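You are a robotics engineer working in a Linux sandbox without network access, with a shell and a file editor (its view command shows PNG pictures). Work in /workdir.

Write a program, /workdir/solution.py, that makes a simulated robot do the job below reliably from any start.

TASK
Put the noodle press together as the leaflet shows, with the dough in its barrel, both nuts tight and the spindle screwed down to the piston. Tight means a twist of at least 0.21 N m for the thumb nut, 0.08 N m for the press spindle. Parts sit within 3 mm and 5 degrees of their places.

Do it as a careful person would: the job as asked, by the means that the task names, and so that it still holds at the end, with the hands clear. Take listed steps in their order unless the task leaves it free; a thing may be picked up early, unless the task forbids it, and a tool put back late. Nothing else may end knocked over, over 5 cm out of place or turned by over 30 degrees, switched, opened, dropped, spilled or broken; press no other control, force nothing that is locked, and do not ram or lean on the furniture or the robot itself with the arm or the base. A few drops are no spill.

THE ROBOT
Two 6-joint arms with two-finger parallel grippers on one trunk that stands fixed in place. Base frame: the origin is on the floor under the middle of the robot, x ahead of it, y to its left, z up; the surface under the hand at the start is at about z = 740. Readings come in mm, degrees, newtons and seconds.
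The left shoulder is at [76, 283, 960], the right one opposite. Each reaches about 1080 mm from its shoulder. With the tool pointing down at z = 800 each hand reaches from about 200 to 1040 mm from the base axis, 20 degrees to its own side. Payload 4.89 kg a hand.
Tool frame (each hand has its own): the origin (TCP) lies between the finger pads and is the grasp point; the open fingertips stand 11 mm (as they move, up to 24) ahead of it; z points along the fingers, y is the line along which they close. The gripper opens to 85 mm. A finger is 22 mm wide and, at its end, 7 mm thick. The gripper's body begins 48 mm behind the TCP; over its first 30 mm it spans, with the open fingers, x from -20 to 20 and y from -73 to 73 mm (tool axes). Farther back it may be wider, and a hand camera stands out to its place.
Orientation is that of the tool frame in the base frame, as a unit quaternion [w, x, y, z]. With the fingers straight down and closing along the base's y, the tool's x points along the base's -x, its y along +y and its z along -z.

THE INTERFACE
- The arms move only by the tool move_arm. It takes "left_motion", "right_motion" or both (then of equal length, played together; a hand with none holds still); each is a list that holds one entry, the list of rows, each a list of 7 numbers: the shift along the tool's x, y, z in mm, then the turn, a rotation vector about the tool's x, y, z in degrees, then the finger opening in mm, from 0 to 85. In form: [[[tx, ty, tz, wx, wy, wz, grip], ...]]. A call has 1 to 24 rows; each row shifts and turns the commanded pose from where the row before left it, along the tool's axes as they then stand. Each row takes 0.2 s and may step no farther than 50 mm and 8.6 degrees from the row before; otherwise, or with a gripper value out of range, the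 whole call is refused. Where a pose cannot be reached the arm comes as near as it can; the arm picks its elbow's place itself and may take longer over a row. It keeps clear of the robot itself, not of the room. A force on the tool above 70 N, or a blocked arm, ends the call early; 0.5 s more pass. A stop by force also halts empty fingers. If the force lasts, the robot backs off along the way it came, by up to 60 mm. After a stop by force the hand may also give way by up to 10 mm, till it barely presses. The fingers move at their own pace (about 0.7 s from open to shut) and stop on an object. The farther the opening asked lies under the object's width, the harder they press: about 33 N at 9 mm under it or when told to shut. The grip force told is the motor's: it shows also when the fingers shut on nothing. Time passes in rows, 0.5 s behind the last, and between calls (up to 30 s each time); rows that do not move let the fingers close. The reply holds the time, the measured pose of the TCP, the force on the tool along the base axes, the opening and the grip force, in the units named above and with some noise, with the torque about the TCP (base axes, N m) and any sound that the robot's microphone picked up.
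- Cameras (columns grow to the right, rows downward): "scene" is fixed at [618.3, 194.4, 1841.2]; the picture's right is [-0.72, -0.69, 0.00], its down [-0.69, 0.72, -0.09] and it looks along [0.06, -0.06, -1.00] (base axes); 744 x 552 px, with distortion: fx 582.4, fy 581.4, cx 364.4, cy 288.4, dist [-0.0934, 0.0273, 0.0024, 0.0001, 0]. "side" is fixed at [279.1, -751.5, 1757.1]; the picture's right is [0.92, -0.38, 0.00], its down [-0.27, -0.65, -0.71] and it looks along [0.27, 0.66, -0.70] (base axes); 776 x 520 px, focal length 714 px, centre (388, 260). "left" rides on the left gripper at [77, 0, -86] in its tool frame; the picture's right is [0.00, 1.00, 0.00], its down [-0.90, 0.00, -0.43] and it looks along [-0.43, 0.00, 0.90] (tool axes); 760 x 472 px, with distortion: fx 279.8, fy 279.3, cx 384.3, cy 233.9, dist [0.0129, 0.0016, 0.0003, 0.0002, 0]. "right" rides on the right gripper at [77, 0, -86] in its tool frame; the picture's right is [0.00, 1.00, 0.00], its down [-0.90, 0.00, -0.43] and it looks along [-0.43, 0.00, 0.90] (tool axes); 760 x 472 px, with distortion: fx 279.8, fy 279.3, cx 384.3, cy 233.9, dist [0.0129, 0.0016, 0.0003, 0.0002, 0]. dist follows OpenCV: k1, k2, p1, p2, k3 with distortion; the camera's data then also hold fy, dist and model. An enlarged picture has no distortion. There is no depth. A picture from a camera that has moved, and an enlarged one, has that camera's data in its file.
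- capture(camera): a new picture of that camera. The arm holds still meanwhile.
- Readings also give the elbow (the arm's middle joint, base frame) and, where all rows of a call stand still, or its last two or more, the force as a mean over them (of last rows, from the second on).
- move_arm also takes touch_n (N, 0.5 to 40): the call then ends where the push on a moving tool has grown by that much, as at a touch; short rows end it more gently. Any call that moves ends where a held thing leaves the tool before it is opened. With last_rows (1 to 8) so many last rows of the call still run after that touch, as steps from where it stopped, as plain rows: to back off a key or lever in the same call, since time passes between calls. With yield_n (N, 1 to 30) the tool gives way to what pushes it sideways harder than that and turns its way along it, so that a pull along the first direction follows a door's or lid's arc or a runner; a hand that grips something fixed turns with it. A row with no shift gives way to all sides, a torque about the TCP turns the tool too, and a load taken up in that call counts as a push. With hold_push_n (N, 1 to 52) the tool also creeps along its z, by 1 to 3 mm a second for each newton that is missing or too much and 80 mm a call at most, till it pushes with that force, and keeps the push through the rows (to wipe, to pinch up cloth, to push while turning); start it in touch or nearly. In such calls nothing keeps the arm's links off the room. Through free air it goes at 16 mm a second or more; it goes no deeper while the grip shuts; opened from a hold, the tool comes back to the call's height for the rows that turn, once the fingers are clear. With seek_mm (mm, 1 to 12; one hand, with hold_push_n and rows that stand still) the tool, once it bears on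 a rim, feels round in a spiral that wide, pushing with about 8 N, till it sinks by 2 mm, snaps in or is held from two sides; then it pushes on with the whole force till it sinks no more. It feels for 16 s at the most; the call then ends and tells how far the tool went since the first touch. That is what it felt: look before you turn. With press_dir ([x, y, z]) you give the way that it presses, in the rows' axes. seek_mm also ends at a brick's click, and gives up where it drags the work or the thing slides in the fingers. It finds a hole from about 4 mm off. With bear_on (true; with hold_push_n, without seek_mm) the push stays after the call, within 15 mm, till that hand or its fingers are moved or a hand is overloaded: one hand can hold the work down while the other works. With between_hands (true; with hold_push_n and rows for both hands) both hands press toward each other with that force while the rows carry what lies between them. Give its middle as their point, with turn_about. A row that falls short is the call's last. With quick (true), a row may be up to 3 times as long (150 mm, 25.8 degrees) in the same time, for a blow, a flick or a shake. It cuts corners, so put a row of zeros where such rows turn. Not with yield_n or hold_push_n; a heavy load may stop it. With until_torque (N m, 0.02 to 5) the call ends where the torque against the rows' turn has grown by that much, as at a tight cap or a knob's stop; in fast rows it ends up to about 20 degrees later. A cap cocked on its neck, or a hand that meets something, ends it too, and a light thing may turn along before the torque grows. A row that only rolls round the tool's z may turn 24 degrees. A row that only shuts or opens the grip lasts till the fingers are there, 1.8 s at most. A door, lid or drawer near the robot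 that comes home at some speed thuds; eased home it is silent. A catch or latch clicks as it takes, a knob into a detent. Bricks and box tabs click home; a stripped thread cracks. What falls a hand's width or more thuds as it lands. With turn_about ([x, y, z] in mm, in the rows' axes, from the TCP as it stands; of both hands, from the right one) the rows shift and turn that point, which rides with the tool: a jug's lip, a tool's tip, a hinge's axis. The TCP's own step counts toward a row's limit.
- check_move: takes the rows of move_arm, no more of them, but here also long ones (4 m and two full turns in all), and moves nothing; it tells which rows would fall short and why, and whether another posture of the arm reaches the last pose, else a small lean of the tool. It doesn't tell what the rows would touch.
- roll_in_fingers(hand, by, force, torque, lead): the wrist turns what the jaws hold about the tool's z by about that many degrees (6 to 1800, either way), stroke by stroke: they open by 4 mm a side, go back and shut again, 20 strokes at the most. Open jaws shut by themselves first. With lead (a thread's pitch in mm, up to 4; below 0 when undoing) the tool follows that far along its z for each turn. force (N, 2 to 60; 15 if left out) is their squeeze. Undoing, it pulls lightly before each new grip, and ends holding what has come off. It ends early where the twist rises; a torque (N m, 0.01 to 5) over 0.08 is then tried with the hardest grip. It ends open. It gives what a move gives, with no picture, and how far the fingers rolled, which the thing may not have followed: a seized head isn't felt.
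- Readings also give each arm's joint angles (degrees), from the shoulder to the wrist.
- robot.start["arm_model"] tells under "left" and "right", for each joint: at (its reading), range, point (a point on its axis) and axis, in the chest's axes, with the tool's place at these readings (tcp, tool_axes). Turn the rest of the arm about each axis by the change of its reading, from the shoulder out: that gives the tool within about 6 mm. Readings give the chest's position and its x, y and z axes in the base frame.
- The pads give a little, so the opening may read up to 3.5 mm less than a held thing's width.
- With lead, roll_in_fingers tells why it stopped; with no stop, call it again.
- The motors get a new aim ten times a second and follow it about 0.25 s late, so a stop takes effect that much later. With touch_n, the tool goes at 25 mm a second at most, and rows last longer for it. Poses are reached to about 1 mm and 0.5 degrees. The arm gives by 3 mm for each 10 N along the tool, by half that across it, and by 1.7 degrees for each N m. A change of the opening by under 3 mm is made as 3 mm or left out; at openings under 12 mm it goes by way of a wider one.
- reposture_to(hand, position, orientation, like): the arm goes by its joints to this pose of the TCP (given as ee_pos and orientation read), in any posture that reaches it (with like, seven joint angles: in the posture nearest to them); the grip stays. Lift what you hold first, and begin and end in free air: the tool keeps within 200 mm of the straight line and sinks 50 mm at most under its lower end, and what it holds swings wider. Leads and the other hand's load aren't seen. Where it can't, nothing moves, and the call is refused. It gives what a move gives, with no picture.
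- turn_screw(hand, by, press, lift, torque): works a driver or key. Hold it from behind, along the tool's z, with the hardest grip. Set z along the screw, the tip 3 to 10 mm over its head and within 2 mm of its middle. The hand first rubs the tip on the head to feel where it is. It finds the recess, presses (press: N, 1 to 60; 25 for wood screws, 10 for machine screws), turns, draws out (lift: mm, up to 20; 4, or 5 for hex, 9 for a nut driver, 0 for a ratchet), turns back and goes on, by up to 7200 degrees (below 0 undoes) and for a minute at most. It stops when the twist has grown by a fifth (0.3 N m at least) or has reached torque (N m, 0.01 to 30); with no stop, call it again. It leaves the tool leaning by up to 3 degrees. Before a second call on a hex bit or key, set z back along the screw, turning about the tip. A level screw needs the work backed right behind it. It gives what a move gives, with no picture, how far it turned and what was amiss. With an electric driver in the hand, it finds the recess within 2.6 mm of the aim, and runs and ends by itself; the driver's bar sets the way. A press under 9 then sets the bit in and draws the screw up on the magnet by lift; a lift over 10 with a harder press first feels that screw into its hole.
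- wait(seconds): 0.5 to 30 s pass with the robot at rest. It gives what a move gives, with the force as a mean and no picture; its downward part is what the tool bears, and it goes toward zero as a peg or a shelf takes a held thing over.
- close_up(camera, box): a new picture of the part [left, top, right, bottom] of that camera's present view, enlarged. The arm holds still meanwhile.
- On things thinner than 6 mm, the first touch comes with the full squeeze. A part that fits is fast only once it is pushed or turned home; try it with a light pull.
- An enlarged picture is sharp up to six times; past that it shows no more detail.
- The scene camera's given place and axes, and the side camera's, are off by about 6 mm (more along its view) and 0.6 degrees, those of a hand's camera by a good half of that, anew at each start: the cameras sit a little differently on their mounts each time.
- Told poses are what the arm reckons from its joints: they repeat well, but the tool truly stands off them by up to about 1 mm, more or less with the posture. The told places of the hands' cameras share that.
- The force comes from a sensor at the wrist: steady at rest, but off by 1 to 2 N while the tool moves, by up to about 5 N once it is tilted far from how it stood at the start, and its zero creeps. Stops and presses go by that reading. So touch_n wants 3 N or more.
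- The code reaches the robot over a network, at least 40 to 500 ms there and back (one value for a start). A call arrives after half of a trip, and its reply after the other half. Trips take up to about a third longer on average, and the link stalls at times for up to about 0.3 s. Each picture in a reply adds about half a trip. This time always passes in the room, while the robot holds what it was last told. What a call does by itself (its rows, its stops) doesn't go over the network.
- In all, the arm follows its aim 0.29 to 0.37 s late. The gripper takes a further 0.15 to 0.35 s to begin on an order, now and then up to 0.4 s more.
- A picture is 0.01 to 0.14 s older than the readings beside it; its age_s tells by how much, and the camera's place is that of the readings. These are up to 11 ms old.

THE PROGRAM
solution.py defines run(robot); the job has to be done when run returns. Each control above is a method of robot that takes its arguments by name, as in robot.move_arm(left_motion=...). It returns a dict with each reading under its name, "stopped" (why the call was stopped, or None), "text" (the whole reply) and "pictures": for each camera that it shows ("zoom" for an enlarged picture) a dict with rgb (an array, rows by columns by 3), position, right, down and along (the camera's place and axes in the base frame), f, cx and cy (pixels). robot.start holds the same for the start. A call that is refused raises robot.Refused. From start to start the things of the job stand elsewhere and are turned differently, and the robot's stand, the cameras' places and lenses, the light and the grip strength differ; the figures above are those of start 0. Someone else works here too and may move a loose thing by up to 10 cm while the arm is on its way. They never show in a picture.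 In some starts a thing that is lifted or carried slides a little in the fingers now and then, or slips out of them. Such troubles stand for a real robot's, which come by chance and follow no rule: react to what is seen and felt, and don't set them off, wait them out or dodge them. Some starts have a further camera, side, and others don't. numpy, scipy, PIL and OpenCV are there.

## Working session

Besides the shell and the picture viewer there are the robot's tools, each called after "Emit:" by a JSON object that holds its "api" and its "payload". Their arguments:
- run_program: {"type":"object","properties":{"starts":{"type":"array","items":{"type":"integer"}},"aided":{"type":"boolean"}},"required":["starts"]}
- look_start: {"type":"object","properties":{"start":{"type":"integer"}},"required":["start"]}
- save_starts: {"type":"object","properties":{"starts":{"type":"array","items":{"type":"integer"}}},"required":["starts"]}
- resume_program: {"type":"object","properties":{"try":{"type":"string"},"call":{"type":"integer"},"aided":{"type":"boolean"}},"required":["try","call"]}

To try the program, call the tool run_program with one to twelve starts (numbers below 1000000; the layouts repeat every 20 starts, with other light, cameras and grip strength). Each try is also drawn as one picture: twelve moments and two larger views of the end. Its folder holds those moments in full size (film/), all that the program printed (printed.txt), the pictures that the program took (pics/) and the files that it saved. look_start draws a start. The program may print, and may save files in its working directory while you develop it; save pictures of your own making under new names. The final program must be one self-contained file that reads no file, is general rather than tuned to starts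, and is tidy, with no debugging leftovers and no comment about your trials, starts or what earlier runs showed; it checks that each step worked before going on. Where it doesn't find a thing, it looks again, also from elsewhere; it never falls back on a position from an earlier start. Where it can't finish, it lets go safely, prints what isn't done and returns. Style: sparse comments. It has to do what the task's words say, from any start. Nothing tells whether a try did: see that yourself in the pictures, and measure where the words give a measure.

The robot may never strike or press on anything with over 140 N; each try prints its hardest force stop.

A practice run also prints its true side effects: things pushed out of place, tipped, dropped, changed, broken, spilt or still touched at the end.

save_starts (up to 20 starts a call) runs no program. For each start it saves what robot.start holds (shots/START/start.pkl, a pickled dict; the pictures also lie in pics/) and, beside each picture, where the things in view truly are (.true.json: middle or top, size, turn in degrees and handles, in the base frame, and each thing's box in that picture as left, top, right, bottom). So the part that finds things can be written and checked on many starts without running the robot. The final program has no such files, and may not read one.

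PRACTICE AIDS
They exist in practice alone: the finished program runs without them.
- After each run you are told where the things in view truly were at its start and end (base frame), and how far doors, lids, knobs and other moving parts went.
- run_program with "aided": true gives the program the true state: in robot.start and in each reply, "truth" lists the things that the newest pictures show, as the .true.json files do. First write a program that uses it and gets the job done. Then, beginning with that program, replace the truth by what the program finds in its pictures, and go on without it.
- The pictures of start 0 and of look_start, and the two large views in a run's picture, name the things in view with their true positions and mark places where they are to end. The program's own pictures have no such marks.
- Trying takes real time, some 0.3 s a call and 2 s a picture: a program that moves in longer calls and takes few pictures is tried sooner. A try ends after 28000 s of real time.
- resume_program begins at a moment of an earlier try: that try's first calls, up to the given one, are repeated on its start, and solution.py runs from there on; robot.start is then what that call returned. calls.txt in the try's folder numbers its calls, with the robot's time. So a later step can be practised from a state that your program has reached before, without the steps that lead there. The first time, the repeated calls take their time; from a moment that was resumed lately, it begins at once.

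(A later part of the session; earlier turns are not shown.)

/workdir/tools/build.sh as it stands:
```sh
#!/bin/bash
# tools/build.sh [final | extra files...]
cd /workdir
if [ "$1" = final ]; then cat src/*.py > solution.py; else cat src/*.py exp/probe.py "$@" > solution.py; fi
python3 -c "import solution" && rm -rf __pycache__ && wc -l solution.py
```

View /workdir/runs/037_start317/film.png

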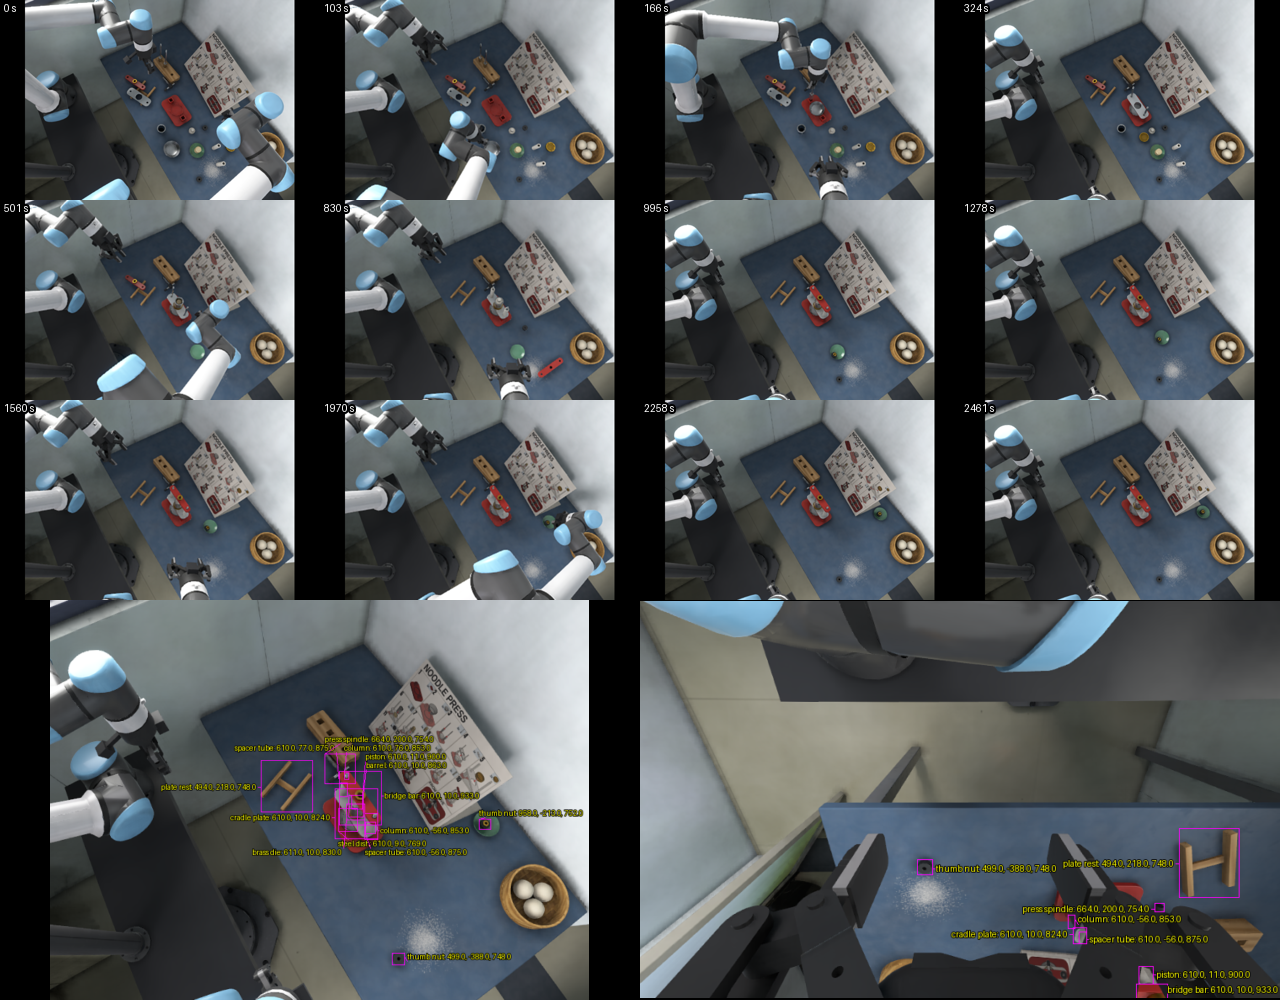

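```bash
cd /workdir; grep -n "STEP\|SETBACK\|PICK\|INJ" runs/037_start317/log.txt | cut -c1-140 | tail -40; grep "drag" runs/037_start317/log.txt | cut -c1-190 | head -30
```

```text
508:[260 t495] STEP piston 0 try 0
520:[266 t505]  PICK piston right cost 4.2 tilt 0/0 width 18 open 36/36 final True
530:[274 t525] NOTE INJECT piston row 6 of 17 [616.5, -106.2, 1018.9]
532:[275 t527] SETBACK it slipped out of the fingers
587:[298 t574] STEP piston 0 try 1
599:[304 t584]  PICK piston right cost 5.2 tilt 0/0 width 18 open 36/36 final True
626:[322 t622] STEP tube -66.0 try 0
638:[328 t631]  PICK tube right cost 4.8 tilt 0/0 width 22 open 40/40 final True
666:[347 t674] STEP tube 66.0 try 0
676:[353 t682]  PICK tube right cost 4.7 tilt 0/0 width 22 open 40/40 final True
706:[374 t727] STEP bar 0 try 0
717:[381 t740]  PICK bar left cost 17.1 tilt 7/74 width 32 open 50/41 HANDOVER final None
793:[412 t830]  PICK bar right cost 15.2 tilt 30/79 width 32 open 50/41 HANDOVER final None
829:[445 t922]  PICK bar left cost 4.9 tilt 0/0 width 32 open 50/50 final True
863:[466 t958] STEP nut 66.0 try 0
872:[472 t966]  PICK nut right cost 5.5 tilt 0/0 width 30 open 48/48 final True
882:[480 t986] NOTE INJECT nut row 3 of 16 [694.4, -170.7, 971.1]
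884:[481 t987] SETBACK it slipped out of the fingers
920:[498 t1022] STEP nut 66.0 try 1
924:[501 t1029] SETBACK the nut is not where it was
952:[518 t1062] STEP nut 66.0 try 2
1004:[524 t1072] SETBACK it is not where it seemed to be
1040:[541 t1111] STEP nut 66.0 try 3
1149:[593 t1271] SETBACK no grip leads to its place
1177:[610 t1302] STEP nut 66.0 try 4
1326:[662 t1475] SETBACK no grip leads to its place
1354:[679 t1506] STEP nut 66.0 try 5
1460:[731 t1666] SETBACK no grip leads to its place
1488:[748 t1697] STEP nut 66.0 try 6
1636:[800 t1863] SETBACK no grip leads to its place
1664:[817 t1894] STEP nut 66.0 try 7
1806:[868 t2056] SETBACK no grip leads to its place
1834:[885 t2088] STEP nut 66.0 try 8
2046:[931 t2248] SETBACK the fingers cannot get at it
2074:[948 t2282] STEP nut 66.0 try 9
2085:[955 t2298] SETBACK the fingers cannot get at it
2113:[972 t2332] STEP nut 66.0 try 10
2158:[979 t2353] SETBACK the fingers cannot get at it
2186:[996 t2387] STEP nut 66.0 try 11
2291:[1016 t2452] SETBACK the fingers cannot get at it
[549 t1141]    mv r drag>grip>_c2 1  [431.0, -265.8, 1098.8] F [2.0, -0.3, 0.9] Mz 0.18 w 0.0 21.0 
[550 t1143]    mv r drag>travel>_c2 9  [545.9, -266.5, 852.7] F [-0.2, 1.0, 0.3] Mz 0.0 w 0.0 20.5 
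[552 t1149]    mv r drag>line>_c2 7 {'hold_push_n': 7, 'press_dir': [4.00119235532178e-06, 0.0028288429952125736, 0.9999959988076448]} [570.8, -267.0, 791.6] F [-3.5, 0.3, 8.5] Mz 0.0 w 0.0 
[553 t1151]    mv r drag>line>_c2 5  [571.0, -267.0, 849.3] F [-0.3, 1.0, -0.7] Mz -0.01 w 0.0 19.6 
[562 t1178]    mv r drag>grip>_c2 1  [431.3, -264.1, 1099.6] F [1.7, -0.6, 0.0] Mz 0.16 w 0.0 21.4 
[563 t1182]    mv r drag>travel>_c2 12  [570.3, -267.5, 851.7] F [-0.3, 0.8, 0.1] Mz 0.0 w 0.0 20.9 
[565 t1188]    mv r drag>line>_c2 7 {'hold_push_n': 7, 'press_dir': [-0.0, 0.0028288486545963794, 0.9999959987996401]} [591.8, -255.4, 791.3] F [-3.4, -0.7, 6.8] Mz 0.01 w 0.0 20.8 
[566 t1189]    mv r drag>line>_c2 5  [591.8, -254.6, 848.5] F [-0.3, 0.7, -0.9] Mz -0.01 w 0.0 21.3 
[575 t1218]    mv r drag>grip>_c2 1  [430.1, -265.8, 1098.4] F [2.1, -0.6, 0.6] Mz 0.18 w 0.0 19.6 
[576 t1221]    mv r drag>travel>_c2 12  [591.6, -255.4, 852.8] F [-0.5, 1.4, 0.3] Mz 0.02 w 0.0 19.8 
[578 t1227]    mv r drag>line>_c2 7 {'hold_push_n': 7, 'press_dir': [-0.0014164235106296785, 0.0014124223142719676, 0.9999979994018212]} [598.2, -232.1, 788.0] F [-0.6, -1.2, 3.0] Mz -0.01 w
[579 t1229]    mv r drag>line>_c2 5  [597.9, -231.7, 847.0] F [-0.5, 0.8, -0.2] Mz 0.0 w 0.0 19.5 
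[588 t1256]    mv r drag>grip>_c2 1  [431.6, -263.6, 1098.9] F [1.7, -0.5, 0.7] Mz 0.15 w 0.0 21.0 
[589 t1260]    mv r drag>travel>_c2 13  [606.3, -232.2, 852.0] F [-1.1, 0.8, 0.3] Mz 0.01 w 0.0 21.0 
[591 t1266]    mv r drag>line>_c2 7 {'hold_push_n': 7, 'press_dir': [-0.0, -0.0, 1.0000000000000002]} [618.9, -209.6, 790.7] F [-2.4, -2.1, 7.6] Mz 0.01 w 0.0 20.9 
[592 t1268]    mv r drag>line>_c2 5  [618.9, -209.1, 848.2] F [0.2, 0.8, -0.9] Mz 0.0 w 0.0 21.3 
[618 t1328]    mv r drag>grip>_c2 1  [430.5, -265.4, 1098.7] F [1.6, -0.1, 0.8] Mz 0.12 w 0.0 20.2 
[619 t1332]    mv r drag>travel>_c2 13  [618.7, -209.9, 852.0] F [-0.3, 1.1, 0.4] Mz 0.01 w 0.0 20.5 
[621 t1338]    mv r drag>line>_c2 7 {'hold_push_n': 7, 'press_dir': [-0.005661641876144081, -0.002820818037230797, 0.9999799941983174]} [631.3, -189.5, 790.6] F [-1.7, -1.2, 6.2] Mz -0.01 w 
[622 t1340]    mv r drag>line>_c2 5  [631.4, -188.7, 848.2] F [-0.5, 0.1, -0.1] Mz 0.0 w 0.0 20.2 
[631 t1376]    mv r drag>grip>_c2 1  [431.1, -264.2, 1098.6] F [2.4, 0.3, 1.2] Mz 0.17 w 0.0 20.3 
[632 t1379]    mv r drag>travel>_c2 13  [630.5, -190.2, 852.0] F [-0.4, 0.6, 0.4] Mz 0.02 w 0.0 20.8 
[634 t1385]    mv r drag>line>_c2 7 {'hold_push_n': 7, 'press_dir': [-0.0, 0.0028288486545963794, 0.9999959987996401]} [654.6, -183.5, 790.9] F [-3.0, 0.1, 7.0] Mz 0.01 w 0.0 21.1 
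[635 t1387]    mv r drag>line>_c2 5  [654.6, -183.4, 848.1] F [0.1, 0.8, -0.3] Mz -0.01 w 0.0 21.0 
[644 t1421]    mv r drag>grip>_c2 1  [430.5, -264.5, 1098.7] F [2.1, -0.3, 0.7] Mz 0.18 w 0.0 21.2 
[645 t1424]    mv r drag>travel>_c2 14  [654.0, -180.8, 850.7] F [-0.4, 1.2, 0.4] Mz 0.03 w 0.0 20.6 
[647 t1430]    mv r drag>line>_c2 7 {'hold_push_n': 7, 'press_dir': [-0.005661641876144081, -0.002820818037230797, 0.9999799941983174]} [677.5, -174.1, 790.5] F [-2.5, 0.7, 6.8] Mz 0.01 w 0.
[648 t1432]    mv r drag>line>_c2 4  [677.9, -173.6, 847.9] F [0.1, 0.6, -0.6] Mz 0.01 w 0.0 20.8 
[657 t1460]    mv r drag>grip>_c2 1  [431.3, -261.7, 1099.0] F [2.0, -0.5, 0.6] Mz 0.17 w 0.0 20.4 
[658 t1463]    mv r drag>travel>_c2 14  [676.0, -177.6, 850.7] F [-0.6, 0.8, 0.6] Mz 0.01 w 0.0 20.5 
```

```bash
cd /workdir
cat > tools/tidy.py <<'E'
import ast, re, collections
src = open("/workdir/solution.py").read()
for n, l in enumerate(src.split("\n"), 1):
    if len(l) > 120: print("long", n, len(l))
words = collections.Counter(re.findall(r"[A-Za-z_]\w*", src))
tree = ast.parse(src)
names = set()
for node in ast.walk(tree):
    if isinstance(node, (ast.FunctionDef, ast.ClassDef)): names.add(node.name)
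    elif isinstance(node, ast.Name) and isinstance(node.ctx, ast.Store): names.add(node.id)
    elif isinstance(node, ast.Attribute) and isinstance(node.ctx, ast.Store): names.add(node.attr)
    elif isinstance(node, ast.alias): names.add(node.asname or node.name)
    elif isinstance(node, ast.arg): names.add(node.arg)
print("unused", [n for n in names if words[n] < 2])
print("suspect", re.findall(r".*(?:truth|pickle|open\(|debug|TODO|trial).*", src))
E
tools/build.sh final; python3 tools/tidy.py; cp solution.py old/final_v2.py; cp -r src old/src_ctx8; free -m; df -h /workdir | tail -1
```

```text
1966 solution.py
unused []
suspect []
               total        used        free      shared  buff/cache   available
Mem:            3984         425        3423          13         398        3558
Swap:              0           0           0
/dev/vda        252G   13G   69G  16% /
```

Emit:
{"api": "run_program", "payload": {"starts": [400,401,402,403,404,405,406,407,408,409,410,411]}}

```text
start 400: the program ran to its end; ended at 1269 s after 677 calls; force stops 0; side effects: none; picture: runs/038_start400/film.png
truly, at the start (base frame, mm): steel dish middle [797.0, 94.0, 755.0], turned 168.0 degrees; column middle [746.0, 455.0, 847.0], turned -100.0 degrees; spacer tube middle [848.0, -122.0, 787.0], turned -63.0 degrees; column middle [737.0, 401.0, 847.0], turned -100.0 degrees; spacer tube middle [632.0, -126.0, 787.0], turned -78.0 degrees; cradle plate middle [509.0, 416.0, 760.0], turned -119.0 degrees; bridge bar middle [683.0, 539.0, 751.0], turned 7.0 degrees; brass die middle [713.0, -89.0, 750.0], turned -158.0 degrees; barrel middle [488.0, -30.0, 771.0], turned 128.0 degrees; dough roll middle [654.0, -276.0, 769.0], turned -123.0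 degrees; piston middle [794.0, -41.0, 758.0], turned 38.0 degrees; thumb nut middle [590.0, -70.0, 748.0], turned -113.0 degrees; thumb nut middle [485.0, -211.0, 748.0], turned 57.0 degrees; press spindle middle [813.0, 272.0, 754.0], turned -172.0 degrees; plate rest middle [546.0, 395.0, 748.0], turned -119.0 degrees; column holder middle [734.0, 386.0, 759.0], turned -100.0 degrees
truly, at the end (base frame, mm): steel dish middle [661.0, 110.0, 769.0], turned 152.0 degrees; column middle [660.0, 44.0, 853.0], turned -92.0 degrees; spacer tube middle [660.0, 176.0, 875.0], turned -3.0 degrees; column middle [660.0, 176.0, 853.0], turned -92.0 degrees; spacer tube middle [660.0, 44.0, 875.0], turned -38.0 degrees; cradle plate middle [660.0, 110.0, 824.0], turned -90.0 degrees; bridge bar middle [660.0, 110.0, 933.0], turned 90.0 degrees; brass die middle [660.0, 110.0, 830.0], turned -140.0 degrees; barrel middle [661.0, 110.0, 863.0], turned 83.0 degrees; dough roll middle [661.0, 110.0, 857.0], turned -46.0 degrees; piston middle [661.0, 111.0, 900.0], turned -6.0 degrees; thumb nut middle [660.0, 176.0, 942.0], turned -76.0 degrees; thumb nut middle [660.0, 44.0, 942.0], turned 111.0 degrees; press spindle middle [660.0, 110.0, 964.0], turned 180.0 degrees
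die: the fingers missed it
The noodle press is put together.

start 401: the program ran to its end; ended at 1388 s after 682 calls; force stops 0; side effects: none; picture: runs/038_start401/film.png
truly, at the start (base frame, mm): steel dish middle [517.0, 16.0, 755.0], turned -146.0 degrees; column middle [822.0, 494.0, 847.0], turned -91.0 degrees; spacer tube middle [812.0, -100.0, 787.0], turned -51.0 degrees; column middle [821.0, 439.0, 847.0], turned -91.0 degrees; spacer tube middle [856.0, -147.0, 787.0], turned -109.0 degrees; cradle plate middle [640.0, 462.0, 760.0], turned -93.0 degrees; bridge bar middle [453.0, 436.0, 751.0], turned -74.0 degrees; brass die middle [536.0, 184.0, 750.0], turned -140.0 degrees; barrel middle [718.0, -2.0, 771.0], turned -88.0 degrees; dough roll middle [631.0, -204.0, 769.0], turned -78.0 degrees; piston middle [631.0, -55.0, 758.0], turned -70.0 degrees; thumb nut middle [501.0, -243.0, 748.0], turned -20.0 degrees; thumb nut middle [658.0, -325.0, 748.0], turned 149.0 degrees; press spindle middle [797.0, 184.0, 754.0], turned -85.0 degrees; saucer middle [631.0, -204.0, 746.0], turned -78.0 degrees; plate rest middle [683.0, 460.0, 748.0], turned -93.0 degrees
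truly, at the end (base frame, mm): steel dish middle [660.0, 161.0, 769.0], turned -114.0 degrees; column middle [660.0, 94.0, 853.0], turned -92.0 degrees; spacer tube middle [660.0, 93.0, 875.0], turned -111.0 degrees; column middle [660.0, 226.0, 853.0], turned -92.0 degrees; spacer tube middle [660.0, 226.0, 875.0], turned -158.0 degrees; cradle plate middle [660.0, 159.0, 824.0], turned -90.0 degrees; bridge bar middle [660.0, 160.0, 933.0], turned -90.0 degrees; brass die middle [660.0, 160.0, 830.0], turned -107.0 degrees; barrel middle [660.0, 160.0, 863.0], turned -135.0 degrees; dough roll middle [660.0, 160.0, 857.0], turned -159.0 degrees; piston middle [661.0, 160.0, 900.0], turned -22.0 degrees; thumb nut middle [660.0, 226.0, 942.0], turned -149.0 degrees; thumb nut middle [660.0, 94.0, 942.0], turned -141.0 degrees; press spindle middle [660.0, 160.0, 964.0], turned 60.0 degrees
barrel: the barrel is not where it was
The noodle press is put together.

start 402: the program ran to its end; ended at 1228 s after 642 calls; force stops 0; side effects: none; picture: runs/038_start402/film.png
truly, at the start (base frame, mm): steel dish middle [567.0, -116.0, 755.0], turned -160.0 degrees; column middle [790.0, 450.0, 847.0], turned -90.0 degrees; spacer tube middle [663.0, -80.0, 787.0], turned -87.0 degrees; column middle [790.0, 395.0, 847.0], turned -90.0 degrees; spacer tube middle [827.0, -228.0, 787.0], turned -118.0 degrees; cradle plate middle [541.0, 331.0, 760.0], turned -94.0 degrees; bridge bar middle [817.0, 175.0, 751.0], turned 88.0 degrees; brass die middle [825.0, -78.0, 750.0], turned 170.0 degrees; barrel middle [553.0, 148.0, 771.0], turned -88.0 degrees; dough roll middle [621.0, -258.0, 769.0], turned -120.0 degrees; piston middle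 [746.0, -161.0, 758.0], turned 91.0 degrees; thumb nut middle [736.0, -32.0, 748.0], turned 144.0 degrees; thumb nut middle [522.0, -262.0, 748.0], turned -91.0 degrees; press spindle middle [655.0, 519.0, 754.0], turned 119.0 degrees; saucer middle [621.0, -258.0, 746.0], turned -120.0 degrees; plate rest middle [584.0, 328.0, 748.0], turned -94.0 degrees
truly, at the end (base frame, mm): steel dish middle [709.0, 110.0, 769.0], turned -119.0 degrees; column middle [710.0, 44.0, 853.0], turned -92.0 degrees; spacer tube middle [710.0, 44.0, 875.0], turned -54.0 degrees; column middle [710.0, 176.0, 853.0], turned -92.0 degrees; spacer tube middle [711.0, 176.0, 875.0], turned 153.0 degrees; cradle plate middle [710.0, 110.0, 824.0], turned -90.0 degrees; bridge bar middle [710.0, 110.0, 933.0], turned 90.0 degrees; brass die middle [710.0, 110.0, 830.0], turned -145.0 degrees; barrel middle [710.0, 110.0, 863.0], turned -118.0 degrees; dough roll middle [710.0, 109.0, 857.0], turned 164.0 degrees; piston middle [710.0, 109.0, 900.0], turned 31.0 degrees; thumb nut middle [710.0, 176.0, 942.0], turned 140.0 degrees; thumb nut middle [710.0, 44.0, 942.0], turned -42.0 degrees; press spindle middle [710.0, 110.0, 964.0], turned -180.0 degrees
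The noodle press is put together.

start 403: the program ran to its end; ended at 1266 s after 682 calls; force stops 0; side effects: none; picture: runs/038_start403/film.png
truly, at the start (base frame, mm): steel dish middle [736.0, -51.0, 755.0], turned -78.0 degrees; column middle [767.0, 462.0, 847.0], turned -90.0 degrees; spacer tube middle [624.0, -124.0, 787.0], turned -93.0 degrees; column middle [767.0, 407.0, 847.0], turned -90.0 degrees; spacer tube middle [817.0, -151.0, 787.0], turned -99.0 degrees; cradle plate middle [491.0, 424.0, 760.0], turned -88.0 degrees; bridge bar middle [584.0, 428.0, 767.0], turned -88.0 degrees; brass die middle [892.0, -175.0, 750.0], turned -93.0 degrees; barrel middle [479.0, -176.0, 771.0], turned -101.0 degrees; dough roll middle [634.0, -232.0, 769.0], turned -61.0 degrees; piston middle [788.0, 99.0, 758.0], turned -136.0 degrees; thumb nut middle [624.0, 18.0, 748.0], turned 179.0 degrees; thumb nut middle [748.0, -199.0, 748.0], turned 88.0 degrees; press spindle middle [647.0, 594.0, 754.0], turned -108.0 degrees; press foot middle [660.0, 160.0, 759.0], turned -90.0 degrees; plate rest middle [534.0, 426.0, 748.0], turned -88.0 degrees
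truly, at the end (base frame, mm): steel dish middle [659.0, 160.0, 769.0], turned -32.0 degrees; column middle [660.0, 94.0, 853.0], turned -92.0 degrees; spacer tube middle [661.0, 94.0, 875.0], turned -151.0 degrees; column middle [660.0, 226.0, 853.0], turned -91.0 degrees; spacer tube middle [660.0, 227.0, 875.0], turned -174.0 degrees; cradle plate middle [660.0, 160.0, 824.0], turned -90.0 degrees; bridge bar middle [660.0, 160.0, 933.0], turned -90.0 degrees; brass die middle [660.0, 161.0, 830.0], turned -93.0 degrees; barrel middle [659.0, 161.0, 863.0], turned -147.0 degrees; dough roll middle [661.0, 161.0, 857.0], turned 15.0 degrees; piston middle [660.0, 160.0, 900.0], turned -106.0 degrees; thumb nut middle [660.0, 226.0, 942.0], turned -174.0 degrees; thumb nut middle [660.0, 94.0, 942.0], turned 134.0 degrees; press spindle middle [660.0, 160.0, 964.0], turned 61.0 degrees
die: the fingers missed it
The noodle press is put together.

start 404: the program ran to its end; ended at 1328 s after 649 calls; force stops 0; side effects: none; picture: runs/038_start404/film.png
truly, at the start (base frame, mm): steel dish middle [380.0, -340.0, 755.0], turned -6.0 degrees; column middle [669.0, 443.0, 847.0], turned -104.0 degrees; spacer tube middle [646.0, -210.0, 787.0], turned -101.0 degrees; column middle [655.0, 390.0, 847.0], turned -104.0 degrees; spacer tube middle [691.0, -316.0, 787.0], turned -50.0 degrees; cradle plate middle [423.0, 260.0, 760.0], turned -61.0 degrees; bridge bar middle [504.0, 306.0, 767.0], turned -61.0 degrees; brass die middle [373.0, -39.0, 750.0], turned 26.0 degrees; barrel middle [513.0, -142.0, 771.0], turned -52.0 degrees; dough roll middle [530.0, -334.0, 769.0], turned -94.0 degrees; piston middle [535.0, -224.0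, 758.0], turned 5.0 degrees; thumb nut middle [660.0, -42.0, 748.0], turned -45.0 degrees; thumb nut middle [436.0, -243.0, 748.0], turned 103.0 degrees; press spindle middle [699.0, 179.0, 754.0], turned 89.0 degrees; plate rest middle [460.0, 281.0, 748.0], turned -61.0 degrees; saucer middle [530.0, -334.0, 746.0], turned -94.0 degrees
truly, at the end (base frame, mm): steel dish middle [560.0, 59.0, 769.0], turned 71.0 degrees; column middle [560.0, -6.0, 853.0], turned -92.0 degrees; spacer tube middle [559.0, -6.0, 875.0], turned -33.0 degrees; column middle [560.0, 126.0, 853.0], turned -92.0 degrees; spacer tube middle [560.0, 126.0, 875.0], turned 42.0 degrees; cradle plate middle [560.0, 59.0, 824.0], turned -90.0 degrees; bridge bar middle [560.0, 60.0, 933.0], turned -91.0 degrees; brass die middle [560.0, 59.0, 830.0], turned -21.0 degrees; barrel middle [559.0, 60.0, 863.0], turned -6.0 degrees; dough roll middle [560.0, 60.0, 857.0], turned -19.0 degrees; piston middle [560.0, 59.0, 900.0], turned -51.0 degrees; thumb nut middle [560.0, 126.0, 942.0], turned -5.0 degrees; thumb nut middle [560.0, -6.0, 942.0], turned 147.0 degrees; press spindle middle [560.0, 60.0, 964.0], turned -177.0 degrees; plate rest middle [460.0, 281.0, 748.0], turned -61.0 degrees; saucer middle [530.0, -334.0, 746.0], turned -94.0 degrees
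The noodle press is put together.

start 405: the program ran to its end; ended at 1470 s after 648 calls; force stops 0; side effects: none; picture: runs/038_start405/film.png
truly, at the start (base frame, mm): steel dish middle [412.0, 69.0, 755.0], turned -6.0 degrees; column middle [602.0, 472.0, 847.0], turned -87.0 degrees; spacer tube middle [694.0, -190.0, 787.0], turned -72.0 degrees; column middle [605.0, 417.0, 847.0], turned -87.0 degrees; spacer tube middle [761.0, -257.0, 787.0], turned -70.0 degrees; cradle plate middle [410.0, 341.0, 760.0], turned -75.0 degrees; bridge bar middle [500.0, 365.0, 767.0], turned -75.0 degrees; brass die middle [381.0, -76.0, 750.0], turned -66.0 degrees; barrel middle [666.0, -134.0, 771.0], turned -95.0 degrees; dough roll middle [492.0, -235.0, 769.0], turned -94.0 degrees; piston middle [398.0, -200.0, 758.0], turned -89.0 degrees; thumb nut middle [578.0, -30.0, 748.0], turned -104.0 degrees; thumb nut middle [775.0, -154.0, 748.0], turned 47.0 degrees; press spindle middle [681.0, 174.0, 754.0], turned 145.0 degrees; column holder middle [605.0, 402.0, 759.0], turned -87.0 degrees; saucer middle [492.0, -235.0, 746.0], turned -94.0 degrees
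truly, at the end (base frame, mm): steel dish middle [560.0, 110.0, 769.0], turned 10.0 degrees; column middle [560.0, 44.0, 853.0], turned -92.0 degrees; spacer tube middle [560.0, 44.0, 875.0], turned -135.0 degrees; column middle [560.0, 176.0, 853.0], turned -92.0 degrees; spacer tube middle [560.0, 176.0, 875.0], turned 21.0 degrees; cradle plate middle [560.0, 110.0, 824.0], turned -90.0 degrees; bridge bar middle [560.0, 110.0, 933.0], turned -90.0 degrees; brass die middle [560.0, 110.0, 830.0], turned -21.0 degrees; barrel middle [560.0, 111.0, 863.0], turned -106.0 degrees; dough roll middle [560.0, 111.0, 857.0], turned -12.0 degrees; piston middle [560.0, 111.0, 900.0], turned -161.0 degrees; thumb nut middle [560.0, 176.0, 942.0], turned -115.0 degrees; thumb nut middle [560.0, 44.0, 942.0], turned 83.0 degrees; press spindle middle [560.0, 110.0, 964.0], turned 180.0 degrees; plate rest middle [452.0, 352.0, 748.0], turned -75.0 degrees; saucer middle [492.0, -235.0, 746.0], turned -94.0 degrees
The noodle press is put together.

start 406: the program ran to its end; ended at 1232 s after 691 calls; force stops 0; side effects: none; picture: runs/038_start406/film.png
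truly, at the start (base frame, mm): steel dish middle [572.0, -72.0, 755.0], turned 62.0 degrees; column middle [828.0, 412.0, 847.0], turned -89.0 degrees; spacer tube middle [801.0, -165.0, 787.0], turned -123.0 degrees; column middle [829.0, 357.0, 847.0], turned -89.0 degrees; spacer tube middle [878.0, -316.0, 787.0], turned -69.0 degrees; cradle plate middle [567.0, 307.0, 760.0], turned -63.0 degrees; bridge bar middle [630.0, 400.0, 766.0], turned 93.0 degrees; brass die middle [831.0, 50.0, 750.0], turned 18.0 degrees; barrel middle [726.0, -89.0, 771.0], turned -4.0 degrees; dough roll middle [696.0, -210.0, 769.0], turned -106.0 degrees; piston middle [580.0, 161.0, 758.0], turned -142.0 degrees; thumb nut middle [525.0, -228.0, 748.0], turned -22.0 degrees; thumb nut middle [789.0, -245.0, 748.0], turned 117.0 degrees; press spindle middle [913.0, 379.0, 754.0], turned 104.0 degrees; plate rest middle [605.0, 327.0, 748.0], turned -63.0 degrees; saucer middle [696.0, -210.0, 746.0], turned -106.0 degrees
truly, at the end (base frame, mm): steel dish middle [709.0, 61.0, 769.0], turned 89.0 degrees; column middle [710.0, -6.0, 853.0], turned -2.0 degrees; spacer tube middle [710.0, -6.0, 875.0], turned -81.0 degrees; column middle [710.0, 126.0, 853.0], turned -92.0 degrees; spacer tube middle [710.0, 127.0, 875.0], turned -112.0 degrees; cradle plate middle [710.0, 60.0, 824.0], turned -90.0 degrees; bridge bar middle [710.0, 60.0, 933.0], turned 90.0 degrees; brass die middle [710.0, 61.0, 830.0], turned -13.0 degrees; barrel middle [710.0, 60.0, 863.0], turned -2.0 degrees; dough roll middle [709.0, 60.0, 857.0], turned -172.0 degrees; piston middle [711.0, 61.0, 900.0], turned 176.0 degrees; thumb nut middle [710.0, -6.0, 942.0], turned 26.0 degrees; thumb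 nut middle [710.0, 126.0, 942.0], turned 179.0 degrees; press spindle middle [710.0, 60.0, 964.0], turned -180.0 degrees
The noodle press is put together.

start 407: the program ran to its end; ended at 1288 s after 684 calls; force stops 0; side effects: none; picture: runs/038_start407/film.png
truly, at the start (base frame, mm): steel dish middle [499.0, 179.0, 755.0], turned 114.0 degrees; column middle [728.0, 471.0, 847.0], turned -77.0 degrees; spacer tube middle [823.0, -110.0, 787.0], turned -69.0 degrees; column middle [740.0, 417.0, 847.0], turned -77.0 degrees; spacer tube middle [741.0, -183.0, 787.0], turned -90.0 degrees; cradle plate middle [521.0, 460.0, 760.0], turned -92.0 degrees; bridge bar middle [592.0, 553.0, 761.0], turned -98.0 degrees; brass die middle [603.0, 2.0, 750.0], turned 15.0 degrees; barrel middle [539.0, -239.0, 771.0], turned 37.0 degrees; dough roll middle [646.0, -213.0, 769.0], turned -86.0 degrees; piston middle [560.0, -163.0, 758.0], turned 153.0 degrees; thumb nut middle [708.0, -78.0, 748.0], turned 47.0 degrees; thumb nut middle [680.0, -334.0, 748.0], turned -23.0 degrees; press spindle middle [765.0, 607.0, 754.0], turned -50.0 degrees; saucer middle [646.0, -213.0, 746.0], turned -86.0 degrees; plate rest middle [564.0, 458.0, 748.0], turned -92.0 degrees
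truly, at the end (base frame, mm): steel dish middle [660.0, 160.0, 769.0], turned 146.0 degrees; column middle [660.0, 94.0, 853.0], turned -92.0 degrees; spacer tube middle [660.0, 93.0, 875.0], turned -131.0 degrees; column middle [660.0, 226.0, 853.0], turned -92.0 degrees; spacer tube middle [660.0, 226.0, 875.0], turned -166.0 degrees; cradle plate middle [660.0, 159.0, 824.0], turned -90.0 degrees; bridge bar middle [660.0, 160.0, 933.0], turned -91.0 degrees; brass die middle [660.0, 160.0, 830.0], turned 44.0 degrees; barrel middle [660.0, 160.0, 863.0], turned -21.0 degrees; dough roll middle [659.0, 160.0, 857.0], turned -15.0 degrees; piston middle [659.0, 161.0, 900.0], turned 93.0 degrees; thumb nut middle [660.0, 226.0, 942.0], turned -49.0 degrees; thumb nut middle [660.0, 94.0, 942.0], turned 41.0 degrees; press spindle middle [660.0, 160.0, 964.0], turned 59.0 degrees
The noodle press is put together.

start 408: the program ran to its end; ended at 1208 s after 664 calls; force stops 0; side effects: none; picture: runs/038_start408/film.png
truly, at the start (base frame, mm): steel dish middle [549.0, 181.0, 755.0], turned 65.0 degrees; column middle [753.0, 494.0, 847.0], turned -87.0 degrees; spacer tube middle [901.0, -121.0, 787.0], turned -113.0 degrees; column middle [756.0, 439.0, 847.0], turned -87.0 degrees; spacer tube middle [863.0, -168.0, 787.0], turned -99.0 degrees; cradle plate middle [566.0, 439.0, 760.0], turned -81.0 degrees; bridge bar middle [815.0, 594.0, 751.0], turned 13.0 degrees; brass die middle [717.0, -79.0, 750.0], turned 32.0 degrees; barrel middle [835.0, 52.0, 771.0], turned -39.0 degrees; dough roll middle [704.0, -186.0, 769.0], turned -68.0 degrees; piston middle [575.0, 61.0, 758.0], turned -51.0 degrees; thumb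 nut middle [534.0, -207.0, 748.0], turned -103.0 degrees; thumb nut middle [680.0, 3.0, 748.0], turned 85.0 degrees; press spindle middle [877.0, 305.0, 754.0], turned -22.0 degrees; plate rest middle [609.0, 445.0, 748.0], turned -81.0 degrees; saucer middle [704.0, -186.0, 746.0], turned -68.0 degrees
truly, at the end (base frame, mm): steel dish middle [710.0, 160.0, 769.0], turned 93.0 degrees; column middle [710.0, 94.0, 853.0], turned -92.0 degrees; spacer tube middle [710.0, 94.0, 875.0], turned -53.0 degrees; column middle [710.0, 226.0, 853.0], turned -92.0 degrees; spacer tube middle [710.0, 226.0, 875.0], turned -44.0 degrees; cradle plate middle [710.0, 161.0, 824.0], turned -90.0 degrees; bridge bar middle [710.0, 160.0, 933.0], turned 90.0 degrees; brass die middle [710.0, 160.0, 830.0], turned 63.0 degrees; barrel middle [710.0, 160.0, 863.0], turned -10.0 degrees; dough roll middle [710.0, 161.0, 857.0], turned 16.0 degrees; piston middle [710.0, 161.0, 900.0], turned -4.0 degrees; thumb nut middle [710.0, 94.0, 942.0], turned -50.0 degrees; thumb nut middle [710.0, 226.0, 942.0], turned 113.0 degrees; press spindle middle [710.0, 160.0, 964.0], turned 61.0 degrees
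The noodle press is put together.

start 409: the program ran to its end; ended at 1151 s after 657 calls; force stops 0; side effects: none; picture: runs/038_start409/film.png
truly, at the start (base frame, mm): steel dish middle [566.0, -33.0, 755.0], turned 28.0 degrees; column middle [857.0, 357.0, 847.0], turned -86.0 degrees; spacer tube middle [751.0, -304.0, 787.0], turned -52.0 degrees; column middle [861.0, 302.0, 847.0], turned -86.0 degrees; spacer tube middle [950.0, -354.0, 787.0], turned -65.0 degrees; cradle plate middle [656.0, 291.0, 760.0], turned -101.0 degrees; bridge bar middle [790.0, 242.0, 756.0], turned -101.0 degrees; brass die middle [901.0, -106.0, 750.0], turned 104.0 degrees; barrel middle [602.0, 105.0, 771.0], turned 136.0 degrees; dough roll middle [728.0, -411.0, 769.0], turned -86.0 degrees; piston middle [610.0, -206.0, 758.0], turned 36.0 degrees; thumb nut middle [627.0, -309.0, 748.0], turned 90.0 degrees; thumb nut middle [602.0, -425.0, 748.0], turned 132.0 degrees; press spindle middle [939.0, 359.0, 754.0], turned 77.0 degrees; plate rest middle [698.0, 283.0, 748.0], turned -101.0 degrees; saucer middle [728.0, -411.0, 746.0], turned -86.0 degrees
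truly, at the end (base frame, mm): steel dish middle [759.0, 11.0, 769.0], turned 53.0 degrees; column middle [760.0, -56.0, 853.0], turned -92.0 degrees; spacer tube middle [760.0, -56.0, 875.0], turned 9.0 degrees; column middle [760.0, 76.0, 853.0], turned -92.0 degrees; spacer tube middle [760.0, 76.0, 875.0], turned -112.0 degrees; cradle plate middle [760.0, 10.0, 824.0], turned -90.0 degrees; bridge bar middle [760.0, 10.0, 933.0], turned -90.0 degrees; brass die middle [760.0, 11.0, 830.0], turned 148.0 degrees; barrel middle [760.0, 11.0, 863.0], turned 167.0 degrees; dough roll middle [759.0, 11.0, 857.0], turned -13.0 degrees; piston middle [760.0, 10.0, 900.0], turned -24.0 degrees; thumb nut middle [760.0, 76.0, 942.0], turned -6.0 degrees; thumb nut middle [760.0, -56.0, 942.0], turned -162.0 degrees; press spindle middle [760.0, 10.0, 964.0], turned -179.0 degrees
The noodle press is put together.

start 410: the program ran to its end; ended at 1549 s after 705 calls; force stops 0; side effects: none; picture: runs/038_start410/film.png
truly, at the start (base frame, mm): steel dish middle [610.0, -376.0, 755.0], turned -111.0 degrees; column middle [830.0, 386.0, 847.0], turned -91.0 degrees; spacer tube middle [803.0, -252.0, 787.0], turned -72.0 degrees; column middle [830.0, 331.0, 847.0], turned -91.0 degrees; spacer tube middle [855.0, -316.0, 787.0], turned -58.0 degrees; cradle plate middle [579.0, 238.0, 760.0], turned -116.0 degrees; bridge bar middle [704.0, 243.0, 765.0], turned 76.0 degrees; brass die middle [588.0, -193.0, 750.0], turned 80.0 degrees; barrel middle [807.0, -190.0, 771.0], turned -156.0 degrees; dough roll middle [737.0, -335.0, 769.0], turned -80.0 degrees; piston middle [610.0, -15.0, 758.0], turned 36.0 degrees; thumb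 nut middle [661.0, -104.0, 748.0], turned -168.0 degrees; thumb nut middle [868.0, -374.0, 748.0], turned -20.0 degrees; press spindle middle [890.0, 241.0, 754.0], turned 100.0 degrees; plate rest middle [618.0, 219.0, 748.0], turned -116.0 degrees; column holder middle [829.0, 316.0, 759.0], turned -91.0 degrees
truly, at the end (base frame, mm): steel dish middle [759.0, 10.0, 769.0], turned -51.0 degrees; column middle [760.0, -56.0, 853.0], turned -2.0 degrees; spacer tube middle [760.0, -56.0, 875.0], turned -119.0 degrees; column middle [760.0, 76.0, 853.0], turned -92.0 degrees; spacer tube middle [760.0, 76.0, 875.0], turned -105.0 degrees; cradle plate middle [760.0, 10.0, 824.0], turned -90.0 degrees; bridge bar middle [760.0, 10.0, 933.0], turned 90.0 degrees; brass die middle [761.0, 10.0, 830.0], turned 34.0 degrees; barrel middle [760.0, 10.0, 863.0], turned -174.0 degrees; dough roll middle [761.0, 10.0, 857.0], turned -13.0 degrees; piston middle [761.0, 10.0, 900.0], turned 80.0 degrees; thumb nut middle [760.0, 76.0, 942.0], turned 122.0 degrees; thumb nut middle [760.0, -56.0, 942.0], turned -113.0 degrees; press spindle middle [760.0, 10.0, 964.0], turned 165.0 degrees
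The noodle press is put together.

start 411: the program ran to its end; ended at 1296 s after 708 calls; force stops 0; side effects: none; picture: runs/038_start411/film.png
truly, at the start (base frame, mm): steel dish middle [551.0, 138.0, 755.0], turned 65.0 degrees; column middle [813.0, 486.0, 847.0], turned -105.0 degrees; spacer tube middle [861.0, -203.0, 787.0], turned -109.0 degrees; column middle [798.0, 433.0, 847.0], turned -105.0 degrees; spacer tube middle [855.0, -126.0, 787.0], turned -68.0 degrees; cradle plate middle [516.0, 301.0, 760.0], turned -91.0 degrees; bridge bar middle [609.0, 299.0, 767.0], turned -91.0 degrees; brass die middle [541.0, -356.0, 750.0], turned 103.0 degrees; barrel middle [837.0, 127.0, 771.0], turned 156.0 degrees; dough roll middle [622.0, -198.0, 769.0], turned -72.0 degrees; piston middle [732.0, -208.0, 758.0], turned -49.0 degrees; thumb nut middle [812.0, -39.0, 748.0], turned 63.0 degrees; thumb nut middle [719.0, -320.0, 748.0], turned 33.0 degrees; press spindle middle [835.0, 301.0, 754.0], turned 51.0 degrees; saucer middle [622.0, -198.0, 746.0], turned -72.0 degrees; column holder middle [794.0, 418.0, 759.0], turned -105.0 degrees
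truly, at the end (base frame, mm): steel dish middle [709.0, 110.0, 769.0], turned 93.0 degrees; column middle [710.0, 44.0, 853.0], turned -92.0 degrees; spacer tube middle [710.0, 175.0, 875.0], turned -47.0 degrees; column middle [710.0, 176.0, 853.0], turned -91.0 degrees; spacer tube middle [710.0, 44.0, 875.0], turned -114.0 degrees; cradle plate middle [710.0, 110.0, 824.0], turned -90.0 degrees; bridge bar middle [710.0, 110.0, 933.0], turned -90.0 degrees; brass die middle [710.0, 110.0, 830.0], turned 41.0 degrees; barrel middle [709.0, 111.0, 863.0], turned -174.0 degrees; dough roll middle [711.0, 111.0, 857.0], turned 149.0 degrees; piston middle [710.0, 111.0, 900.0], turned -114.0 degrees; thumb nut middle [710.0, 176.0, 942.0], turned -20.0 degrees; thumb nut middle [710.0, 44.0, 942.0], turned 85.0 degrees; press spindle middle [710.0, 110.0, 964.0], turned 180.0 degrees
dough: the dough is not to be seen in its place
The noodle press is put together.
```

```bash
cd /workdir
ls runs/038_start400; head -c 1500 runs/038_start400/calls.txt; echo; tail -5 runs/038_start400/calls.txt | cut -c1-300; cat tools/twists.py
```

```text
calls.txt
film
film.png
pics
printed.txt
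solution.py
1 1.1 s wait
2 1.2 s capture
3 1.3 s capture
4 2.5 s move_arm
5 5.7 s move_arm
6 6.8 s move_arm
7 10.0 s move_arm
8 10.1 s capture
9 10.2 s capture
10 10.4 s capture
11 11.3 s close_up
12 11.4 s close_up
13 11.6 s close_up
14 11.8 s close_up
15 11.9 s close_up
16 12.1 s close_up
17 12.3 s close_up
18 12.5 s close_up
19 12.7 s close_up
20 44.0 s move_arm
21 44.1 s close_up
22 50.1 s move_arm
23 51.5 s move_arm
24 51.5 s close_up
25 55.9 s move_arm
26 55.9 s close_up
27 59.5 s move_arm
28 64.0 s move_arm
29 64.1 s close_up
30 70.2 s move_arm
31 71.5 s move_arm
32 71.6 s close_up
33 75.8 s move_arm
34 75.9 s close_up
35 79.7 s move_arm
36 81.1 s move_arm
37 82.4 s move_arm
38 83.3 s move_arm
39 87.9 s move_arm
40 88.0 s capture
41 88.4 s close_up
42 90.5 s move_arm
43 90.6 s close_up
44 94.7 s move_arm
45 98.5 s move_arm
46 98.6 s close_up
47 99.7 s move_arm
48 102.6 s move_arm
49 103.5 s move_arm
50 104.8 s move_arm
51 107.4 s move_arm
52 111.0 s move_arm
53 111.1 s close_up
54 111.3 s close_up
55 112.9 s move_arm
56 114.1 s move_arm
57 115.0 s move_arm
58 116.5 s move_arm
59 117.8 s move_arm
60 119.4 s move_arm
61 119.5 s close_up
62 119.6 s close_up
63 124.5 s move_arm
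64 126.2 s move_arm
65 129.4 s move_arm
66 129.5 s capture
67 129.9 s close_up
68 132.8 s move_arm
69 132.9 s close_up
70 143.1 s move_arm
71 147.3 s move_arm
72 147.3 s close_up
73 148.5 s move_arm
74 151.4 s move_arm
75 152.8 s move_arm
76 155.5 s move_arm
77 159.6 s move_arm
78 159.6 s close_up
79 159.8 s cl
673 1252.0 s close_up
674 1258.6 s move_arm
675 1264.4 s move_arm
676 1265.7 s move_arm
677 1268.7 s move_arm
import sys,re,glob
for a in sys.argv[1:]:
    d=sorted(glob.glob(f'/workdir/runs/*_start{a}'))[-1]; out=[]; 
    for l in open(d+'/log.txt'):
        if 'STEP nut' in l or 'STEP spindle' in l: out.append('| '+l.split()[3])
        if 'twist' in l and ' mv ' in l: out.append(re.search(r'Mz (\S+)',l).group(1))
    print(a,*out)
```

View /workdir/runs/038_start411/film.png

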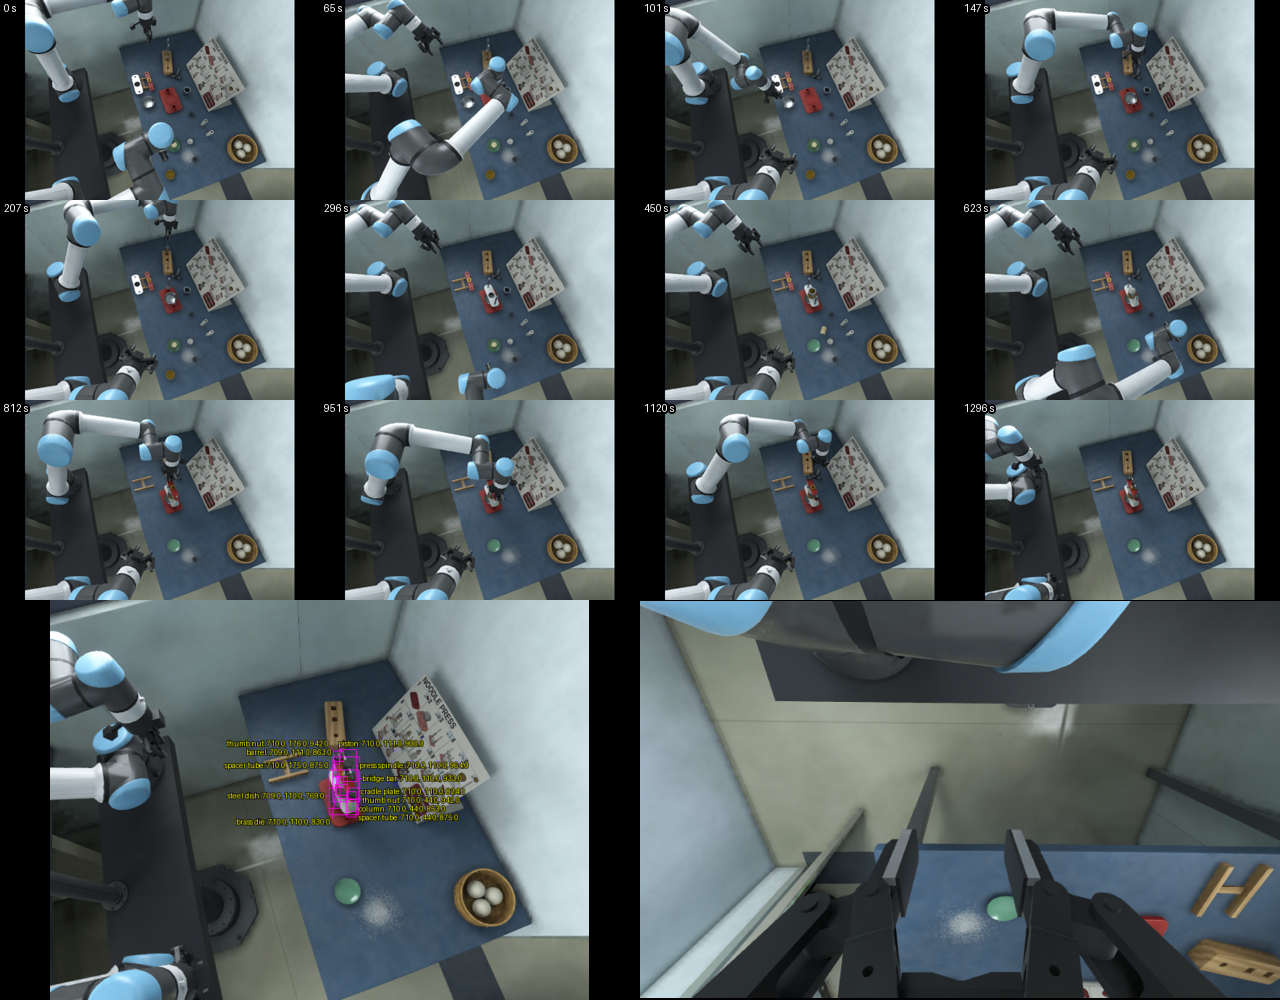

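```bash
cd /workdir; for s in 400 403; do ls runs/038_start$s/pics | grep png | sed -n '55,110p' | tr '\n' ' '; echo; echo; done; cat tools/pics.py | head -40; cat runs/038_start400/pics/$(ls runs/038_start400/pics | grep json | sed -n 70p)
```

```text
164_zoom.png 165_zoom.png 171_right.png 172_zoom.png 174_zoom.png 178_zoom.png 188_scene.png 189_zoom.png 190_zoom.png 191_zoom.png 192_zoom.png 193_zoom.png 194_zoom.png 195_zoom.png 196_zoom.png 197_zoom.png 202_zoom.png 203_zoom.png 207_right.png 208_zoom.png 211_zoom.png 215_zoom.png 223_zoom.png 224_zoom.png 230_zoom.png 231_zoom.png 236_right.png 237_zoom.png 239_zoom.png 242_zoom.png 249_zoom.png 250_zoom.png 256_zoom.png 257_zoom.png 261_right.png 263_zoom.png 265_zoom.png 268_zoom.png 277_right.png 280_right.png 282_right.png 283_zoom.png 284_zoom.png 286_right.png 288_right.png 293_zoom.png 294_zoom.png 299_right.png 300_zoom.png 302_zoom.png 305_zoom.png 312_zoom.png 313_zoom.png 319_zoom.png 320_zoom.png 324_right.png 

154_zoom.png 155_zoom.png 162_zoom.png 163_zoom.png 168_right.png 169_zoom.png 171_zoom.png 175_zoom.png 185_scene.png 186_zoom.png 187_zoom.png 188_zoom.png 189_zoom.png 190_zoom.png 191_zoom.png 192_zoom.png 193_zoom.png 194_zoom.png 199_zoom.png 200_zoom.png 204_right.png 205_zoom.png 207_zoom.png 212_zoom.png 226_right.png 227_zoom.png 229_zoom.png 232_zoom.png 240_zoom.png 241_zoom.png 247_zoom.png 248_zoom.png 253_right.png 254_zoom.png 256_zoom.png 259_zoom.png 266_zoom.png 267_zoom.png 273_zoom.png 274_zoom.png 278_right.png 279_zoom.png 281_zoom.png 285_zoom.png 297_right.png 299_right.png 301_right.png 302_zoom.png 303_zoom.png 306_right.png 310_right.png 315_zoom.png 316_zoom.png 320_left.png 321_zoom.png 323_zoom.png 

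"""replays the pictures of a run folder: W=pic_world('035_start308'); W.link.seek(216); W.look_over()"""
import sys,json,glob,os,time,resource; sys.path.insert(0,'/workdir/tools')
from dev import *
def shot(run,n):
    f,=glob.glob(f'/workdir/runs/{run}/pics/{n:03d}_*.json'); d=json.load(open(f)); d['rgb']=np.ascontiguousarray(cv2.imread(f[:-4]+'png')[...,::-1]); return {'pictures':{'a':d}}
def scenes(run): return sorted(n for n in (int(os.path.basename(f).split('_')[0]) for f in glob.glob(f'/workdir/runs/{run}/pics/*_scene.json')) if n)
class PicLink:
    def __init__(s,run): s.run=run; s.n=scenes(run)[0]
    def seek(s,n): s.n=n
    def call(s,*a,**k):
        while not glob.glob(f'/workdir/runs/{s.run}/pics/{s.n:03d}_*.json') and s.n<3000: s.n+=1
        s.n+=1; return shot(s.run,s.n-1)
    def close_up(s,*a): return developed(s.call())
    def snap(s):
        p=s.close_up(); p.gripper=(p.pose@inv(MOUNT),85); return p
def pic_world(run):
    L=PicLink(run); H=[types.SimpleNamespace(side=x,load=None,pose=parking(x),opening=85,span=85,mount=MOUNT,snap=L.snap) for x in INWARD]
    return World(L,H)
{"position": [880.0, 153.8, 1813.7], "right": [-0.0817, 0.9967, 0.0], "down": [0.9625, 0.0789, -0.2594], "along": [-0.2586, -0.0212, -0.9658], "f": 1645.9, "cx": -245.3, "cy": -259.4, "age_s": 0.062}
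```

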